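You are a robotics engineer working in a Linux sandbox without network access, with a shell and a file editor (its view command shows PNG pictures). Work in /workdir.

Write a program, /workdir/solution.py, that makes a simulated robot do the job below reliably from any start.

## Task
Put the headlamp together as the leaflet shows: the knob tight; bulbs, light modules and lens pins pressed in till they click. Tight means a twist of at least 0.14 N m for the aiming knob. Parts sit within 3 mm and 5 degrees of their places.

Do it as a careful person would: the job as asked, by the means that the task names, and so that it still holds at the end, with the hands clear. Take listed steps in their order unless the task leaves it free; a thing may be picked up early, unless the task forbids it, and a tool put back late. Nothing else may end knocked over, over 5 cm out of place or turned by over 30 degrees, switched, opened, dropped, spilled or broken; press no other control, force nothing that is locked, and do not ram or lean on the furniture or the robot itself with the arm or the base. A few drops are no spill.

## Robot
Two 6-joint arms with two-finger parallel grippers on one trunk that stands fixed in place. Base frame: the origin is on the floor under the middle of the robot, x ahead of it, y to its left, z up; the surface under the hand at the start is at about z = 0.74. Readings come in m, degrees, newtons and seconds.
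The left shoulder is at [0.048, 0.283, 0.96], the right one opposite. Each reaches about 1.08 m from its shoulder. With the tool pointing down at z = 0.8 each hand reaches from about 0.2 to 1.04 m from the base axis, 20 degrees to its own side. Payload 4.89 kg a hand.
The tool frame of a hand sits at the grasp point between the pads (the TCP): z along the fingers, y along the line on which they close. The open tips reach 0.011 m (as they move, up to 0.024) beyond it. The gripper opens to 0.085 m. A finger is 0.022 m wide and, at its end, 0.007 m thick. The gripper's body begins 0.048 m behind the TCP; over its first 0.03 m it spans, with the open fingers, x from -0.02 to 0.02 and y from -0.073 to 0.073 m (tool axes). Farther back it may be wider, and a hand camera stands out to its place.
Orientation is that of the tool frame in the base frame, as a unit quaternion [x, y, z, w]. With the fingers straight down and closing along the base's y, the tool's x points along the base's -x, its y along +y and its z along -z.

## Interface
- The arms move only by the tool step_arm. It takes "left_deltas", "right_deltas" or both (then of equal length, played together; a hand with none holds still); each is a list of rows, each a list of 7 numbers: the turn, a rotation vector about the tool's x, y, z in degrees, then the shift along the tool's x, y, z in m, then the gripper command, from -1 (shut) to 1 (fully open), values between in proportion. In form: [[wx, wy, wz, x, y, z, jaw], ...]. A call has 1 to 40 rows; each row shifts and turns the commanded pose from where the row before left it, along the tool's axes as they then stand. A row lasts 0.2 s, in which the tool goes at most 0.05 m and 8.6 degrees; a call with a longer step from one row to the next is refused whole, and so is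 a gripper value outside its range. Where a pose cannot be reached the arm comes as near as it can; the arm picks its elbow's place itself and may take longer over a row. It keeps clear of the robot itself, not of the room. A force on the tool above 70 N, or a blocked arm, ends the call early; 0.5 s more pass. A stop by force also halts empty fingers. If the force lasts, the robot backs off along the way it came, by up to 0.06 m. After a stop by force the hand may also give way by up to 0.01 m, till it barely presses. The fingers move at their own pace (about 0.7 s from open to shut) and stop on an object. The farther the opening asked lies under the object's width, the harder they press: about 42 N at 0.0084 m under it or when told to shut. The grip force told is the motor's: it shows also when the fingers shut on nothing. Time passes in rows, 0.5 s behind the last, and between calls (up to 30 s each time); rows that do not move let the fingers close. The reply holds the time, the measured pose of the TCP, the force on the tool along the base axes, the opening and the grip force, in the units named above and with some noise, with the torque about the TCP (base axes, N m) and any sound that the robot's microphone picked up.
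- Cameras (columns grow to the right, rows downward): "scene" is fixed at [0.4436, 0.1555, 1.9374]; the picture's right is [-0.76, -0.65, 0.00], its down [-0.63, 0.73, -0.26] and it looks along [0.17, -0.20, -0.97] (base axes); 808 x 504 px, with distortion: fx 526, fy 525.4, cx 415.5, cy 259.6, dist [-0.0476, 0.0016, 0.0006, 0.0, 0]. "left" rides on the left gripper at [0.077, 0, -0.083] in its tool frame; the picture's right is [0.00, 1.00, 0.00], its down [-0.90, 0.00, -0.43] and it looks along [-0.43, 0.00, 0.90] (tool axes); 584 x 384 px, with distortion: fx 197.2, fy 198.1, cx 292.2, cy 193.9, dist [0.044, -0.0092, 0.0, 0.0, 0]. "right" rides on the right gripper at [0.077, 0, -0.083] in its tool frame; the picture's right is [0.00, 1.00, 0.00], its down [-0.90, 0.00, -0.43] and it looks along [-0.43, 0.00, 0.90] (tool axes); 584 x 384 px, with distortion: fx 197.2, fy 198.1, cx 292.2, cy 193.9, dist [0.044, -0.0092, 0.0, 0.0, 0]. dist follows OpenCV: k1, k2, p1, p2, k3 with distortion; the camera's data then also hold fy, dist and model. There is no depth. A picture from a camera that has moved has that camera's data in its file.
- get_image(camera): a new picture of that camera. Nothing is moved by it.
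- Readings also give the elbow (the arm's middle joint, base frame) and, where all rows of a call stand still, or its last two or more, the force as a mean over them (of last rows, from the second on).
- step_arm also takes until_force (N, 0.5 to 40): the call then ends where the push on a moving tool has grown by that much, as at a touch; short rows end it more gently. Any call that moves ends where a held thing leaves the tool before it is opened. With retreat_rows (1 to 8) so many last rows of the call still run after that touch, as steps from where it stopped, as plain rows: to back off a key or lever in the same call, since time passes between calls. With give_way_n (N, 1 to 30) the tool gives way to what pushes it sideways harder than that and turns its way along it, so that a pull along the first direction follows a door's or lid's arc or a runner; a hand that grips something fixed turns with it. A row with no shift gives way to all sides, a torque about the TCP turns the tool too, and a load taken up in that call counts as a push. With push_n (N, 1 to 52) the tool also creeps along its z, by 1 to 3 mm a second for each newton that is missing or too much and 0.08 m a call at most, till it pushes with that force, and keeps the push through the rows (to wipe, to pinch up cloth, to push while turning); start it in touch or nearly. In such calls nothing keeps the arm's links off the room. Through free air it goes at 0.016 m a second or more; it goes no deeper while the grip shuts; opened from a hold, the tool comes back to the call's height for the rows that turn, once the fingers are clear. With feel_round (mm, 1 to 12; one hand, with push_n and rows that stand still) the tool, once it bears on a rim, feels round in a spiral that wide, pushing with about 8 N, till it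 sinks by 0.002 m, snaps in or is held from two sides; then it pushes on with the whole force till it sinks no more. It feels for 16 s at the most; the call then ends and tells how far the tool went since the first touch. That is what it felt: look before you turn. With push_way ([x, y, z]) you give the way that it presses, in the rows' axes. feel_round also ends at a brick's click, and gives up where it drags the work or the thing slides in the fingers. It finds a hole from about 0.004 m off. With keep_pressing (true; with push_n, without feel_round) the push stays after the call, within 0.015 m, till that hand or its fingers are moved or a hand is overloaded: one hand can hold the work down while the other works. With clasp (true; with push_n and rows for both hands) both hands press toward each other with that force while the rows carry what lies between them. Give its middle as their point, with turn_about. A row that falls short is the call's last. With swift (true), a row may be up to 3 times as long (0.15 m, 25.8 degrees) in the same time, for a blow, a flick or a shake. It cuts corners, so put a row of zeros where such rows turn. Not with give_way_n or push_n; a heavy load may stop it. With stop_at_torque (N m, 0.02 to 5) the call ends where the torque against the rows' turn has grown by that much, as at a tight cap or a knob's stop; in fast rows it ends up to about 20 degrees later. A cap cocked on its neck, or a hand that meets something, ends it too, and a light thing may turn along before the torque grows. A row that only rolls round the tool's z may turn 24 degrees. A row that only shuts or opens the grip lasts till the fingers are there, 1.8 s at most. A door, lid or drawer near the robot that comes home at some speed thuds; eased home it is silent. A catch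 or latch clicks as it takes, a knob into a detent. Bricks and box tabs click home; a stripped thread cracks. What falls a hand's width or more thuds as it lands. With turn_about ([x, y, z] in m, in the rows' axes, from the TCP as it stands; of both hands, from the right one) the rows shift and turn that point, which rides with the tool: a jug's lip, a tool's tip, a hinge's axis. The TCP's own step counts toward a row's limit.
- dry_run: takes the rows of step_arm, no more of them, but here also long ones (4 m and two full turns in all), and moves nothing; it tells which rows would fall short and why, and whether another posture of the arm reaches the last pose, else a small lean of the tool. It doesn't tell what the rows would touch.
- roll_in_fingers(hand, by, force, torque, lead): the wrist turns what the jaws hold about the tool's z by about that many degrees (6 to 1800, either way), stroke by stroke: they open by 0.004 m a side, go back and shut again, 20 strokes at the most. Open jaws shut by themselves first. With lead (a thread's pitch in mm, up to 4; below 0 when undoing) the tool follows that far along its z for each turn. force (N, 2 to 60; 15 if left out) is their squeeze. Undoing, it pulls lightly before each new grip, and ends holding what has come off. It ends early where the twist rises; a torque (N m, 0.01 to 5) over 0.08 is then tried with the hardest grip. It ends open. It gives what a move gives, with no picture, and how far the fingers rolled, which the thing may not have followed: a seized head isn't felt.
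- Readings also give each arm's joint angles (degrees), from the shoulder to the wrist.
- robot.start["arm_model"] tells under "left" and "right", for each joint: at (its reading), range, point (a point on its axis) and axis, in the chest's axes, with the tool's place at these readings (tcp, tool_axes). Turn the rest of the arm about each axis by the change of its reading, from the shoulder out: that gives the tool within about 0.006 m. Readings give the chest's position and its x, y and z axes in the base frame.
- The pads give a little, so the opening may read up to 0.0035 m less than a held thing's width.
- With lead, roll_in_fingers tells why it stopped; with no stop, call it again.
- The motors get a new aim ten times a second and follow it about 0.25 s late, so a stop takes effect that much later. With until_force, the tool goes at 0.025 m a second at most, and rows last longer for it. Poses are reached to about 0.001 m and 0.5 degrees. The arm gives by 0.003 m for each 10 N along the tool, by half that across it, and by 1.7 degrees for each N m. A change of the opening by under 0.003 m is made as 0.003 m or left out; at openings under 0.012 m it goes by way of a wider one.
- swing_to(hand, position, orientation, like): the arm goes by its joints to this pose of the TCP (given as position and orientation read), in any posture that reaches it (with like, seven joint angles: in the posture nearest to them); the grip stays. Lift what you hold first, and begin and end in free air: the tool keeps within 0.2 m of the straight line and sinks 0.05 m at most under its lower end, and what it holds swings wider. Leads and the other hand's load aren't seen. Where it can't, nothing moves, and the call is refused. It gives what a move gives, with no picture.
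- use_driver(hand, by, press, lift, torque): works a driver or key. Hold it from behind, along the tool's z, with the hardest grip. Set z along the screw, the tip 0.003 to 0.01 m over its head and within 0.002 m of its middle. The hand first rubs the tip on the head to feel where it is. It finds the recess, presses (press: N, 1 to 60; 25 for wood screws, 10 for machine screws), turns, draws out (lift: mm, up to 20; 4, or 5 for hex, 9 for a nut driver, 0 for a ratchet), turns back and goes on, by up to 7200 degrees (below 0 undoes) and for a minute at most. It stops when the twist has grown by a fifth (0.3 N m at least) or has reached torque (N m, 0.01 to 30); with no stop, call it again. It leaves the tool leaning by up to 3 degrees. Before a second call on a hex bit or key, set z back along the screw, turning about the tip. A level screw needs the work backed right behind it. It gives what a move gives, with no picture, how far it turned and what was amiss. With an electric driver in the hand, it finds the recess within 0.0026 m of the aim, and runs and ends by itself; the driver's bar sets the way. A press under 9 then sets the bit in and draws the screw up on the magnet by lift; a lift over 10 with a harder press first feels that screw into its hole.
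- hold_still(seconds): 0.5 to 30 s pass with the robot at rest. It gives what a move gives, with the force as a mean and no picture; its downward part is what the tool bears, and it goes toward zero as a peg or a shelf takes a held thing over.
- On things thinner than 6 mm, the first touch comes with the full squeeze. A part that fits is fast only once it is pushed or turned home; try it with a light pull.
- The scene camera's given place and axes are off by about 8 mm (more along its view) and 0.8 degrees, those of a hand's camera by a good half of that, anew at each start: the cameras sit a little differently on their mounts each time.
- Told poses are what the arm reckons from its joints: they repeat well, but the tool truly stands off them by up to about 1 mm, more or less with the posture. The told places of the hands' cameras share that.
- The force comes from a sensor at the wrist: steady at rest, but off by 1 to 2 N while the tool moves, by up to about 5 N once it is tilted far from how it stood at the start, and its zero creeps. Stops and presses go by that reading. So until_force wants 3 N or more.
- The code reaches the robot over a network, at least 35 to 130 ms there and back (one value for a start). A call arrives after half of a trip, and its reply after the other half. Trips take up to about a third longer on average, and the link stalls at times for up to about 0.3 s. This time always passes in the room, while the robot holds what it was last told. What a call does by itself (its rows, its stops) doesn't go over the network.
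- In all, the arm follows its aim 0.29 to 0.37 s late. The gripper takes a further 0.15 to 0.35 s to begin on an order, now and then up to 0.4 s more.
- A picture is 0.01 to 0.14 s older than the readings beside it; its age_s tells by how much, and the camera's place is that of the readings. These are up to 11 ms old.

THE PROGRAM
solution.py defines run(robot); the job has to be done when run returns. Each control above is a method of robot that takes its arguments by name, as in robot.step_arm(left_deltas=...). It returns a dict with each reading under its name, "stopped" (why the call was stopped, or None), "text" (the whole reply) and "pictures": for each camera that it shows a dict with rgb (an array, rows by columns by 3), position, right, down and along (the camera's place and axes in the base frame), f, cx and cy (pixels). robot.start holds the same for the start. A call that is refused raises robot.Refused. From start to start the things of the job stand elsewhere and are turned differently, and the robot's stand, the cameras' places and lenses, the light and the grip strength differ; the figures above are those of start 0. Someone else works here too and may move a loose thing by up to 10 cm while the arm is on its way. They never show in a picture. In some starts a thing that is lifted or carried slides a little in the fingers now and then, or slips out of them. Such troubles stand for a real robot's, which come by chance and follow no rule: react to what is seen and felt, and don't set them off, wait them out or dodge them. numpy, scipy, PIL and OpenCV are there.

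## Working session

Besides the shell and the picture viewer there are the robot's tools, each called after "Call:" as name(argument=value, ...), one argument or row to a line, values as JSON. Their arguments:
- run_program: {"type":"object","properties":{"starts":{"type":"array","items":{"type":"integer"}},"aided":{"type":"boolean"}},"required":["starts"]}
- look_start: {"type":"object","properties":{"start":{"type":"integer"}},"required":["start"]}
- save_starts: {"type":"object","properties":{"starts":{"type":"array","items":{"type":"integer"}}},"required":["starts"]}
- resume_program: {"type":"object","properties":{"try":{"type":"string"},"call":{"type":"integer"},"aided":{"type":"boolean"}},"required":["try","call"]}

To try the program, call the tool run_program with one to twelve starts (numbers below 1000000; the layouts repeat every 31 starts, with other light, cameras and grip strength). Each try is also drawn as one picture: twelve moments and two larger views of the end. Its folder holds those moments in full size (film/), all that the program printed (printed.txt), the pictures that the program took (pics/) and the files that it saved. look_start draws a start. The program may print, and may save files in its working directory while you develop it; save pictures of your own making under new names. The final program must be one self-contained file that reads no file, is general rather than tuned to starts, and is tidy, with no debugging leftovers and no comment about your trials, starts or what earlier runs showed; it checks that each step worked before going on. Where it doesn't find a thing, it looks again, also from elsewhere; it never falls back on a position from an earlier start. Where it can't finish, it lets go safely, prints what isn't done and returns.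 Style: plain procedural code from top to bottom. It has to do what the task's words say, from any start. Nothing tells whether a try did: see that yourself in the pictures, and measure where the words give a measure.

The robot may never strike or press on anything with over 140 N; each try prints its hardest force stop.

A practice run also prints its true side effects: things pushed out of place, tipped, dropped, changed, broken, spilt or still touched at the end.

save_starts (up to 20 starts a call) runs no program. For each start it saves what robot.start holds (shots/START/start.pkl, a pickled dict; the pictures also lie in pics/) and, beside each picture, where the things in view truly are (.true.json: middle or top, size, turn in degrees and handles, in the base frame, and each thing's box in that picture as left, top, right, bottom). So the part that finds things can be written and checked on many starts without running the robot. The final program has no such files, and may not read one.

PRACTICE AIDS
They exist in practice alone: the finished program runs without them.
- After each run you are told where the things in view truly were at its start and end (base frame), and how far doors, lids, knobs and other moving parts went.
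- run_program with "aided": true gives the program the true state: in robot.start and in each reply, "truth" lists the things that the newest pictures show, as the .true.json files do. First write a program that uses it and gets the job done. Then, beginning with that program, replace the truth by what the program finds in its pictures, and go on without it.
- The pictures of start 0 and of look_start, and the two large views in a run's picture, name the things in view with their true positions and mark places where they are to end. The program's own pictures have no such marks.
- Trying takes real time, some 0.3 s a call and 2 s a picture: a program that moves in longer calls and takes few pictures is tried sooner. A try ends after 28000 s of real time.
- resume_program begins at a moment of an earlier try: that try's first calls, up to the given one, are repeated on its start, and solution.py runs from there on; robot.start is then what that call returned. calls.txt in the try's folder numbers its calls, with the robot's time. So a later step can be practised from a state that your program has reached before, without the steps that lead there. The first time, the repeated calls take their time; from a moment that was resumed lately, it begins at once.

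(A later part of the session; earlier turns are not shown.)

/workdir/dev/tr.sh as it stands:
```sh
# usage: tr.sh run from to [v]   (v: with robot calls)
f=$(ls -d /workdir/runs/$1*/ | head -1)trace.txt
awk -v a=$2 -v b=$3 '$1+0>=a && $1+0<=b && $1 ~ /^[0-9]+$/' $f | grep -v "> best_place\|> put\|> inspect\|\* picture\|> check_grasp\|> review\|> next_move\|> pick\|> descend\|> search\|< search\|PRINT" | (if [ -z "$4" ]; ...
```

Call:
run_program(
  starts=[73,74,64,45,52,57],
  aided=true,
)

```text
start 73: the program ran to its end; ended at 2097 s after 1032 calls; force stops 0; side effects: none; picture: runs/023_start73/film.png
truly, at the start (base frame, m): reflector bowl middle [0.656, 0.467, 0.76], turned -177.0 degrees; reflector bowl middle [0.873, 0.028, 0.758], turned -1.0 degrees; reflector bowl middle [0.759, 0.465, 0.758], turned -100.0 degrees; projector lens middle [0.563, 0.115, 0.772], turned 90.0 degrees; amber cover middle [0.642, 0.223, 0.766], turned 94.0 degrees; headlamp mask middle [0.58, 0.02, 0.757], turned -90.0 degrees; polished headlamp lens middle [0.754, -0.29, 0.77], turned -90.0 degrees; white bulb middle [0.857, 0.426, 0.748], turned -152.0 degrees; white bulb middle [0.843, 0.359, 0.748], turned 99.0 degrees; amber bulb middle [0.878, 0.229, 0.748], turned 150.0 degrees; running light module middle [0.849, -0.084, 0.747], turned 98.0 degrees; running light module middle [0.512, -0.186, 0.747], turned 174.0 degrees; running light module middle [0.543, -0.481, 0.747], turned -51.0 degrees; running light module middle [0.677, -0.448, 0.747], turned 91.0 degrees; lens pin middle [0.509, -0.316, 0.748], turned -94.0 degrees; lens pin middle [0.506, -0.235, 0.748], turned 2.0 degrees
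truly, at the end (base frame, m): reflector bowl middle [0.772, 0.02, 0.786], turned -77.0 degrees; projector lens middle [0.772, 0.094, 0.811], turned -152.0 degrees; amber cover middle [0.772, -0.054, 0.805], turned -163.0 degrees; headlamp mask middle [0.755, 0.02, 0.808], turned -90.0 degrees; polished headlamp lens middle [0.755, 0.02, 0.816], turned -90.0 degrees; white bulb middle [0.772, 0.02, 0.776], turned 102.0 degrees; running light module middle [0.719, -0.058, 0.79], turned 90.0 degrees; running light module middle [0.719, 0.046, 0.79], turned 90.0 degrees; running light module middle [0.719, 0.098, 0.79], turned 90.0 degrees; running light module middle [0.719, -0.006, 0.79], turned 90.0 degrees; lens pin middle [0.831, -0.05, 0.803], turned -33.0 degrees; lens pin middle [0.679, 0.09, 0.803], turned -147.0 degrees; lens pin middle [0.831, 0.09, 0.803], turned 169.0 degrees; lens pin middle [0.679, -0.05, 0.803], turned 167.0 degrees; aiming knob middle [0.755, -0.126, 0.8], turned -13.0 degrees; yellow coating block middle [0.57, -0.825, 0.758], turned -78.0 degrees
[764] the lens pin stopped 19.0 mm over its place
[921] the lens pin slipped out of the fingers
[1032] the headlamp is put together
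calls 1032 real 2673

start 74: the program ran to its end; ended at 1736 s after 878 calls; force stops 0; side effects: none; picture: runs/023_start74/film.png
truly, at the start (base frame, m): reflector bowl middle [0.848, 0.257, 0.758], turned 104.0 degrees; reflector bowl middle [0.785, 0.36, 0.77], turned -90.0 degrees; reflector bowl middle [0.863, 0.427, 0.758], turned -2.0 degrees; projector lens middle [0.603, 0.196, 0.761], turned -171.0 degrees; amber cover middle [0.51, 0.328, 0.748], turned 106.0 degrees; headlamp mask middle [0.587, 0.099, 0.758], turned -91.0 degrees; polished headlamp lens middle [0.784, -0.31, 0.765], turned 97.0 degrees; white bulb middle [0.946, 0.323, 0.749], turned -164.0 degrees; white bulb middle [0.634, 0.481, 0.748], turned 113.0 degrees; amber bulb middle [0.799, 0.529, 0.748], turned -21.0 degrees; running light module middle [0.551, -0.068, 0.747], turned -32.0 degrees; running light module middle [0.675, -0.065, 0.752], turned -173.0 degrees; running light module middle [0.641, -0.233, 0.747], turned -5.0 degrees; running light module middle [0.606, -0.431, 0.747], turned -74.0 degrees; lens pin middle [0.598, -0.149, 0.759], turned 96.0 degrees; lens pin middle [0.498, -0.047, 0.748], turned -91.0 degrees
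truly, at the end (base frame, m): reflector bowl middle [0.772, 0.144, 0.786], turned -66.0 degrees; reflector bowl middle [0.772, 0.07, 0.786], turned -5.0 degrees; projector lens middle [0.772, 0.144, 0.813], turned -24.0 degrees; amber cover middle [0.772, -0.004, 0.805], turned 44.0 degrees; headlamp mask middle [0.755, 0.07, 0.808], turned -90.0 degrees; polished headlamp lens middle [0.755, 0.07, 0.816], turned 90.0 degrees; white bulb middle [0.772, 0.07, 0.776], turned 60.0 degrees; running light module middle [0.719, 0.044, 0.79], turned 90.0 degrees; running light module middle [0.719, -0.008, 0.79], turned 90.0 degrees; running light module middle [0.719, 0.096, 0.79], turned 90.0 degrees; running light module middle [0.719, 0.148, 0.79], turned 90.0 degrees; lens pin middle [0.831, 0.14, 0.804], turned -12.0 degrees; lens pin middle [0.679, 0.0, 0.803], turned -94.0 degrees; lens pin middle [0.831, 0.0, 0.803], turned -79.0 degrees; lens pin middle [0.679, 0.14, 0.803], turned 166.0 degrees; aiming knob middle [0.755, -0.076, 0.8], turned 31.0 degrees
[262] the light module is not where it was
[614] the mask slipped out of the fingers
[632] the mask slipped out of the fingers
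[878] the headlamp is put together
calls 878 real 2277

start 64: the program ran to its end; ended at 1701 s after 795 calls; force stops 0; side effects: none; picture: runs/023_start64/film.png
truly, at the start (base frame, m): reflector bowl middle [0.644, 0.421, 0.758], turned -158.0 degrees; reflector bowl middle [0.519, 0.397, 0.758], turned -22.0 degrees; reflector bowl middle [0.745, 0.133, 0.758], turned 138.0 degrees; projector lens middle [0.491, 0.259, 0.771], turned -84.0 degrees; amber cover middle [0.422, 0.107, 0.758], turned -106.0 degrees; headlamp mask middle [0.48, -0.03, 0.756], turned -90.0 degrees; polished headlamp lens middle [0.751, -0.372, 0.766], turned 1.0 degrees; white bulb middle [0.739, 0.229, 0.748], turned 6.0 degrees; white bulb middle [0.565, 0.131, 0.748], turned 118.0 degrees; amber bulb middle [0.79, 0.261, 0.748], turned -136.0 degrees; running light module middle [0.437, -0.486, 0.747], turned -13.0 degrees; running light module middle [0.575, -0.242, 0.747], turned 26.0 degrees; running light module middle [0.497, -0.342, 0.77], turned -90.0 degrees; running light module middle [0.615, -0.554, 0.747], turned 37.0 degrees; lens pin middle [0.458, -0.187, 0.748], turned 92.0 degrees; lens pin middle [0.414, -0.2, 0.748], turned 24.0 degrees
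truly, at the end (base frame, m): reflector bowl middle [0.672, 0.044, 0.786], turned 176.0 degrees; reflector bowl middle [0.672, -0.031, 0.786], turned -26.0 degrees; reflector bowl middle [0.672, -0.104, 0.786], turned -108.0 degrees; projector lens middle [0.672, 0.044, 0.811], turned -81.0 degrees; amber cover middle [0.672, -0.104, 0.805], turned -153.0 degrees; headlamp mask middle [0.655, -0.031, 0.808], turned -90.0 degrees; polished headlamp lens middle [0.655, -0.03, 0.816], turned 90.0 degrees; white bulb middle [0.672, -0.03, 0.776], turned 119.0 degrees; amber bulb middle [0.672, -0.104, 0.776], turned 109.0 degrees; running light module middle [0.619, -0.004, 0.79], turned -90.0 degrees; running light module middle [0.619, -0.056, 0.79], turned -91.0 degrees; running light module middle [0.619, 0.048, 0.79], turned -90.0 degrees; running light module middle [0.619, -0.108, 0.79], turned -90.0 degrees; lens pin middle [0.731, 0.04, 0.803], turned 90.0 degrees; lens pin middle [0.731, -0.1, 0.803], turned -34.0 degrees; lens pin middle [0.579, -0.1, 0.803], turned 70.0 degrees
[795] the headlamp is put together
calls 795 real 2088

start 45: the program ran to its end; ended at 1798 s after 859 calls; force stops 0; side effects: none; picture: runs/023_start45/film.png
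truly, at the start (base frame, m): reflector bowl middle [0.871, 0.054, 0.758], turned 69.0 degrees; reflector bowl middle [0.733, 0.368, 0.758], turned 153.0 degrees; reflector bowl middle [0.857, 0.208, 0.758], turned 27.0 degrees; projector lens middle [0.559, 0.078, 0.762], turned 23.0 degrees; amber cover middle [0.513, 0.252, 0.753], turned -23.0 degrees; headlamp mask middle [0.58, -0.08, 0.756], turned -90.0 degrees; polished headlamp lens middle [0.812, -0.433, 0.767], turned -4.0 degrees; white bulb middle [0.959, 0.243, 0.748], turned -177.0 degrees; white bulb middle [0.503, 0.152, 0.748], turned -83.0 degrees; amber bulb middle [0.487, 0.021, 0.748], turned 105.0 degrees; running light module middle [0.483, -0.39, 0.747], turned 113.0 degrees; running light module middle [0.68, -0.208, 0.753], turned 29.0 degrees; running light module middle [0.682, -0.283, 0.747], turned 92.0 degrees; running light module middle [0.521, -0.248, 0.747], turned -76.0 degrees; lens pin middle [0.512, -0.325, 0.748], turned -114.0 degrees; lens pin middle [0.843, -0.201, 0.748], turned -157.0 degrees
truly, at the end (base frame, m): reflector bowl middle [0.772, -0.081, 0.786], turned 24.0 degrees; projector lens middle [0.772, -0.006, 0.811], turned 151.0 degrees; amber cover middle [0.772, -0.154, 0.805], turned -67.0 degrees; headlamp mask middle [0.755, -0.08, 0.808], turned -90.0 degrees; polished headlamp lens middle [0.755, -0.08, 0.816], turned -90.0 degrees; white bulb middle [0.772, -0.08, 0.776], turned 170.0 degrees; running light module middle [0.719, -0.106, 0.791], turned -90.0 degrees; running light module middle [0.719, -0.158, 0.79], turned -90.0 degrees; running light module middle [0.719, -0.054, 0.79], turned 90.0 degrees; running light module middle [0.719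, -0.002, 0.79], turned 90.0 degrees; lens pin middle [0.831, -0.15, 0.803], turned -102.0 degrees; lens pin middle [0.831, -0.01, 0.803], turned 124.0 degrees; lens pin middle [0.679, -0.01, 0.803], turned 12.0 degrees; lens pin middle [0.679, -0.15, 0.803], turned 58.0 degrees; aiming knob middle [0.755, -0.226, 0.8], turned 174.0 degrees
[473] the projector lens slipped out of the fingers
[859] the headlamp is put together
calls 859 real 2055

start 52: the program ran to its end; ended at 1866 s after 873 calls; force stops 0; side effects: none; picture: runs/023_start52/film.png
truly, at the start (base frame, m): reflector bowl middle [0.727, 0.571, 0.76], turned 60.0 degrees; reflector bowl middle [0.553, 0.56, 0.758], turned -112.0 degrees; reflector bowl middle [0.816, 0.526, 0.758], turned -99.0 degrees; projector lens middle [0.517, 0.264, 0.762], turned -52.0 degrees; amber cover middle [0.49, 0.153, 0.767], turned 131.0 degrees; headlamp mask middle [0.53, 0.12, 0.756], turned -90.0 degrees; polished headlamp lens middle [0.705, -0.205, 0.77], turned -90.0 degrees; white bulb middle [0.739, 0.252, 0.757], turned -173.0 degrees; white bulb middle [0.81, 0.458, 0.748], turned 64.0 degrees; amber bulb middle [0.82, 0.347, 0.748], turned 138.0 degrees; running light module middle [0.561, -0.04, 0.747], turned 56.0 degrees; running light module middle [0.471, -0.058, 0.747], turned -77.0 degrees; running light module middle [0.592, -0.198, 0.747], turned 168.0 degrees; running light module middle [0.668, -0.037, 0.755], turned -137.0 degrees; lens pin middle [0.462, -0.187, 0.748], turned -123.0 degrees; lens pin middle [0.48, -0.382, 0.748], turned -126.0 degrees
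truly, at the end (base frame, m): reflector bowl middle [0.722, 0.12, 0.786], turned -73.0 degrees; projector lens middle [0.722, 0.195, 0.811], turned 79.0 degrees; amber cover middle [0.722, 0.047, 0.805], turned -128.0 degrees; headlamp mask middle [0.705, 0.12, 0.808], turned -90.0 degrees; polished headlamp lens middle [0.704, 0.12, 0.816], turned -90.0 degrees; white bulb middle [0.722, 0.12, 0.776], turned 82.0 degrees; running light module middle [0.669, 0.146, 0.79], turned 90.0 degrees; running light module middle [0.669, 0.094, 0.79], turned 90.0 degrees; running light module middle [0.669, 0.198, 0.79], turned 90.0 degrees; running light module middle [0.669, 0.042, 0.79], turned 90.0 degrees; lens pin middle [0.629, 0.19, 0.803], turned -127.0 degrees; lens pin middle [0.781, 0.19, 0.803], turned -149.0 degrees; lens pin middle [0.629, 0.05, 0.803], turned 164.0 degrees; lens pin middle [0.781, 0.05, 0.803], turned 144.0 degrees; aiming knob middle [0.705, -0.026, 0.8], turned 84.0 degrees; yellow coating block middle [0.52, -0.725, 0.758], turned -78.0 degrees
[873] the headlamp is put together
calls 873 real 2410

start 57: the program ran to its end; ended at 1998 s after 996 calls; force stops 0; side effects: none; picture: runs/023_start57/film.png
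truly, at the start (base frame, m): reflector bowl middle [0.622, 0.546, 0.758], turned 168.0 degrees; reflector bowl middle [0.883, 0.092, 0.758], turned -81.0 degrees; reflector bowl middle [0.873, 0.341, 0.758], turned -143.0 degrees; projector lens middle [0.654, 0.244, 0.764], turned 127.0 degrees; amber cover middle [0.877, 0.471, 0.748], turned 178.0 degrees; headlamp mask middle [0.58, 0.119, 0.756], turned -89.0 degrees; polished headlamp lens middle [0.836, -0.232, 0.765], turned 92.0 degrees; white bulb middle [0.525, 0.449, 0.748], turned -152.0 degrees; white bulb middle [0.922, 0.595, 0.748], turned 30.0 degrees; amber bulb middle [0.882, 0.206, 0.749], turned -78.0 degrees; running light module middle [0.634, -0.326, 0.747], turned 27.0 degrees; running light module middle [0.88, 0.022, 0.747], turned -113.0 degrees; running light module middle [0.551, -0.042, 0.747], turned 177.0 degrees; running light module middle [0.778, -0.056, 0.749], turned -4.0 degrees; lens pin middle [0.475, -0.111, 0.748], turned -169.0 degrees; lens pin middle [0.671, -0.288, 0.748], turned -154.0 degrees
truly, at the end (base frame, m): reflector bowl middle [0.772, 0.12, 0.786], turned -117.0 degrees; projector lens middle [0.772, 0.194, 0.811], turned -164.0 degrees; amber cover middle [0.771, 0.046, 0.805], turned 96.0 degrees; headlamp mask middle [0.755, 0.119, 0.808], turned -90.0 degrees; polished headlamp lens middle [0.755, 0.12, 0.816], turned 90.0 degrees; white bulb middle [0.772, 0.12, 0.776], turned 101.0 degrees; running light module middle [0.719, 0.146, 0.79], turned 90.0 degrees; running light module middle [0.719, 0.094, 0.79], turned -90.0 degrees; running light module middle [0.719, 0.198, 0.79], turned -89.0 degrees; running light module middle [0.719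, 0.042, 0.79], turned 90.0 degrees; lens pin middle [0.831, 0.19, 0.803], turned 100.0 degrees; lens pin middle [0.679, 0.19, 0.804], turned 165.0 degrees; lens pin middle [0.679, 0.05, 0.803], turned -172.0 degrees; lens pin middle [0.831, 0.05, 0.803], turned -102.0 degrees; aiming knob middle [0.755, -0.026, 0.8], turned -123.0 degrees; yellow coating block middle [0.57, -0.725, 0.758], turned -78.0 degrees
[733] the lens pin slipped out of the fingers
[839] the lens pin slipped out of the fingers
[996] the headlamp is put together
calls 996 real 2370
```

```bash
cd /workdir; for n in 73 74 64 45 52 57; do echo "$n snaps: $(grep -c 'heard: .*snap' runs/023_start$n/trace.txt) press_on_top: $(grep -c '> press_on_top' runs/023_start$n/trace.txt) $(grep -h 'torque asked' runs/023_start$n/trace.txt | sed -E 's/.*(the twist.*)/\1/' | cut -c1-150)"; done; W=170 bash dev/tr.sh 023_start74 560 700 | grep -v "best_place\|do_step None" | head -50
```

```text
73 snaps: 11 press_on_top: 1 the twist at the wrist rose to the torque asked for fingers rolled: 306.0
74 snaps: 11 press_on_top: 1 the twist at the wrist rose to the torque asked for fingers rolled: 310.0
64 snaps: 11 press_on_top: 0 the twist at the wrist rose to the torque asked for fingers rolled: 301.0
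45 snaps: 11 press_on_top: 0 the twist at the wrist rose to the torque asked for fingers rolled: 307.0
52 snaps: 11 press_on_top: 0 the twist at the wrist rose to the torque asked for fingers rolled: 308.0
57 snaps: 11 press_on_top: 3 the twist at the wrist rose to the torque asked for fingers rolled: 311.0
561 < pick projector lens#11 [-152. 125.3 22.1] t0 y3 s0.71 <err [ -0.3 -0.8 -10.9] tilt 7>
565 < check_grasp g[-4.2 0.1 11.3] lean 1.7 <err [-0.6 0.2 1.6] tilt 8>
568 < descend True 0.4
574 < inspect True projector lens#11 [17. 74. 71.] t0 y0 s0.71 <err [-0.3 -0.2 -2. ] tilt 4>
574 < put True projector lens#11 [17. 74. 71.] t0 y0 s0.71 <err [-0.3 -0.2 -2. ] tilt 4>
574 > do_step amber cover [ 17. -74. 65.5]
578 < review amber cover#12 [-244.5 258.2 7.5] t0 y5 s0.84 <err [ 0.3 0.1 -0.5] tilt 0>
578 < next_move amber cover cost 1.4 left g[-5. 0. 19.8] lean -0.0 w58 tool [-249.1 256.5 27.3] t180 y-159; targets [0]
581 < descend False -1.5
585 < pick amber cover#12 [-244.5 258.1 7.2] t0 y5 s0.84 <err [ 0.2 0.1 -11.8] tilt 0>
589 < check_grasp g[-6.1 -0. 19.7] lean -1.7 <err [ 0.6 -0.8 -0.3] tilt 0>
593 < descend True 0.1
599 < inspect True amber cover#12 [ 17. -74. 65.5] t0 y0 s0.84 <err [-0.3 -0.2 0.5] tilt 0>
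599 < put True amber cover#12 [ 17. -74. 65.5] t0 y0 s0.84 <err [-0.3 -0.2 0.5] tilt 0>
599 > do_step mask [ 0. 0. 69.5]
603 < review mask#13 [-168.1 28.6 15.9] t0 y-1 s0.78 <err [-0.4 -0.5 -0.1] tilt 0>
603 < next_move mask cost 1.2 left g[-35.5 0. 20.8] lean -0.0 w46.5 tool [-203.6 29.2 36.6] t180 y-91; targets [0]
609 < descend False -0.6
614 ! pick the mask slipped out of the fingers
619 < review mask#13 [-168. 29.3 15.9] t0 y-1 s0.81 <err [-0.3 0.3 -0.1] tilt 0>
619 < next_move mask cost 1.2 left g[-35.5 0. 20.8] lean -0.0 w46.5 tool [-203.5 29.7 36.7] t180 y89; targets [0]
625 < descend False -0.5
630 < pick mask#13 [-168. 28.8 16.8] t0 y-1 s0.81 <err [ -0.3 -0.3 -11.2] tilt 0>
632 ! put the mask slipped out of the fingers
637 < review mask#13 [-180.6 29.1 15.8] t0 y1 s0.83 <err [-1.9 0.1 -0.2] tilt 0>
641 < review mask#13 [-179.7 29.4 15.9] t0 y1 s0.82 <err [-1. 0.3 -0.1] tilt 0>
641 < next_move mask cost 1.2 left g[-35.5 0. 20.8] lean -0.0 w46.5 tool [-215.2 29. 36.6] t180 y-89; targets [0]
647 < descend False 0.6
652 < pick mask#13 [-179.5 29.8 16.5] t0 y1 s0.82 <err [ -0.8 0.7 -11.5] tilt 0>
656 < check_grasp g[-35.8 0.3 20.7] lean -0.3 <err [ 0.4 -0.2 0.7] tilt 1>
660 < descend True -0.2
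667 < inspect True mask#13 [ 0. 0. 69.5] t0 y0 s0.82 <err [-0.3 -0.1 1.5] tilt 0>
667 < put True mask#13 [ 0. 0. 69.5] t0 y0 s0.82 <err [-0.3 -0.1 1.5] tilt 0>
667 > do_step clear lens [ 0. 0. 77.]
672 < review clear lens#14 [ 29.1 -380. 25.4] t6 y-172 s0.68 <err [-0.4 -0.2 0.4] tilt 5>
672 < next_move clear lens cost 0.4 right g[-80. -70. 5.1] lean -0.0 w24 tool [ -40.1 -459.8 38.3] t174 y-172; targets [0]
679 < descend False 0.5
684 < pick clear lens#14 [ 29.1 -380. 25.4] t6 y-172 s0.68 <err [ -1.4 0.8 -10.6] tilt 6>
688 < check_grasp g[-80.2 -69.9 5. ] lean -1.1 <err [0.1 0.3 1.4] tilt 0>
691 < descend True 7.5
698 < inspect True clear lens#14 [ 0. 0. 77.] t0 y0 s0.68 <err [-0.3 0.9 1. ] tilt 0>
698 < put True clear lens#14 [ 0. 0. 77.] t0 y0 s0.68 <err [-0.3 0.9 1. ] tilt 0>
698 > do_step lens pin [76. 70. 63.]
```

```bash
cd /workdir && for f in runs/023_*/trace.txt; do awk -v f=${f:5:11} '/< next_move/{nm=$0} /left the tool/{print f, $1, substr(nm,index(nm,"next_move")+10,75), "|", substr($0,index($0,". "),70)}' $f; done | cut -c1-210; W=170 bash dev/tr.sh 023_start45 464 500 v | head -24
```

```text
023_start45 473 projector lens cost 1.0 right g[-5.  -0.  11.2] lean -0.0 w58 tool [-194.7  | . r 4 -> [-194.7  148.2   73.6] lean 25.7 w3.9 F [ 0.4  0.7 -0.6] stop
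023_start57 733 lens pin cost 1.1 left g[ 5.   0.  29.4] lean -0.0 w16 tool [-205.  -215.   | . l 14 -> [-143.1 -183.8   99.4] lean 0.3 w0.0 F [ 0.3 -0.1  0.9] stop
023_start57 839 lens pin cost 5.9 right g[-15.8   0.   27.9] lean -30.0 w16 tool [ -20.6 -2 | . r 4 -> [ -20.5 -253.    73.6] lean 59.7 w0.0 F [2.  0.6 0.7] stopped
023_start73 921 lens pin cost 0.9 right g[ 5.   0.  29.4] lean -0.0 w16 tool [-200.  -220.  | . r 25 -> [-185.4 -185.2   95.2] lean 0.4 w0.0 F [0.9 0.5 1.3] stopped
023_start74 614 mask cost 1.2 left g[-35.5   0.   20.8] lean -0.0 w46.5 tool [-203.6   29.2 | . l {'left_deltas': 4, 'until_force': 25} -> [-203.7   28.8   49.4] le
023_start74 632 mask cost 1.2 left g[-35.5   0.   20.8] lean -0.0 w46.5 tool [-203.5   29.7 | . l 8 -> [-58.3   3.7 120.9] lean 0.2 w0.0 F [0.1 0.1 0.5] stopped in 
464 . r 19 -> [-194. 147.7 72.8] lean 25.2 w72.8 F [ 0.6 0.7 -0.2] 
466 . r 1 -> [-195.1 148.6 72.5] lean 25.2 w72.8 F [ 0.3 0.6 -0.1] 
467 . r {'n': 15, 'until_force': 4.5} -> [-194.1 147.8 29.9] lean 25.2 w72.8 F [ 0.4 0.9 -0.5] 
467 < descend False -0.4
468 . r 1 -> [-195.1 148.4 29.9] lean 25.2 w72.8 F [ 0.6 0.8 -0.3] 
469 . r 1 -> [-193.6 148.7 30.7] lean 25.5 w72.8 F [ 0.4 0.8 -0.4] 
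470 . r 1 -> [-194.5 148.9 30.5] lean 25.9 w72.8 F [ 0.1 0.8 -0.4] 
471 . r 1 -> [-194.8 148.4 30.7] lean 25.7 w58.0 F [ 0.6 0.9 -0.4] 
472 . r {'n': 4, 'until_force': 25} -> [-195. 148.6 42.5] lean 25.7 w56.3 F [ 0.7 0.5 -0.8] 
472 < pick projector lens#11 [-195.6 157.8 22.4] t25 y-84 s0.75 <err [ 0.6 1.6 -1.6] tilt 28>
472 < best_place [17. 74. 74.] t0 y0 final True tool [13.2 70.8 85.2] t180 y-140
473 . r 4 -> [-194.7 148.2 73.6] lean 25.7 w3.9 F [ 0.4 0.7 -0.6] the held thing left the tool; 
473 ! put the projector lens slipped out of the fingers
474 . r 4 -> [-194.3 148.1 102.5] lean 25.7 w0.0 F [ 0.6 0.3 -0.3] 
475 . r 6 -> [-196.3 205.5 155.7] lean 0.1 w85.1 F [ 0.2 0. -0.4] 
477 . r 7 -> [-195.4 113.7 156. ] lean 35.0 w85.1 F [ 0. 1.5 -0.9] 
478 < review projector lens#11 [-196.3 160.9 22.5] t25 y-86 s0.87 <err [-0.2 0.7 -0.5] tilt 27>
478 < next_move projector lens cost 1.0 right g[-5. -0. 11.2] lean -0.0 w58 tool [-196.3 160.7 34.8] t155 y94; targets [0]
479 . r 25 -> [-196.5 160.6 76.8] lean 25.0 w73.1 F [ 0.6 0.8 -0.5] 
481 . r 1 -> [-196.3 160.4 76.7] lean 25.0 w73.1 F [ 0.6 0.8 -0.3] 
482 . r {'n': 15, 'until_force': 4.5} -> [-196.2 160.2 34.8] lean 25.0 w73.1 F [0.2 0.5 0.2] 
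482 < descend False -0.0
483 . r 1 -> [-196.3 160.1 35.1] lean 25.1 w58.0 F [ 0.2 0.8 -0.3] 
484 . r {'n': 4, 'until_force': 25} -> [-196.5 160.1 46.4] lean 25.1 w58.0 F [ 0.7 0.5 -1.4] 
```

```bash
cd /workdir; wc -l src/*.py; cat dev/build.sh
```

```text
  221 src/10_shapes.py
   73 src/20_arm.py
  131 src/25_room.py
  168 src/30_motion.py
  165 src/40_views.py
   63 src/42_fit.py
  222 src/43_find.py
  156 src/45_look.py
  310 src/50_plan.py
  337 src/60_skills.py
   33 src/90_main.py
 1879 total
# usage: build.sh [steps [run call]]  -> traced solution.py ; build.sh final -> clean one
cd /workdir
if [ "$1" = final ]; then cat src/[0-9]*.py > solution.py; exit; fi
(cat src/[0-9]*.py dev/trace.py; echo "_STEPS = ${1:-0}"; python3 - "$2" "$3" <<'P'
import sys,pickle,base64,glob
if sys.argv[1]:
    d=glob.glob('/workdir/runs/%s*'%sys.argv[1])[0]
    s=[b for b in pickle.load(open(d+'/snaps.pkl','rb'))['snaps'] if pickle.loads(b)['n']==int(sys.argv[2])]
    print('_RESUME = %r'%base64.b64encode(s[-1]).decode())
else: print('_RESUME = None')
P
) > solution.py
python3 -c "import solution" && echo built
```

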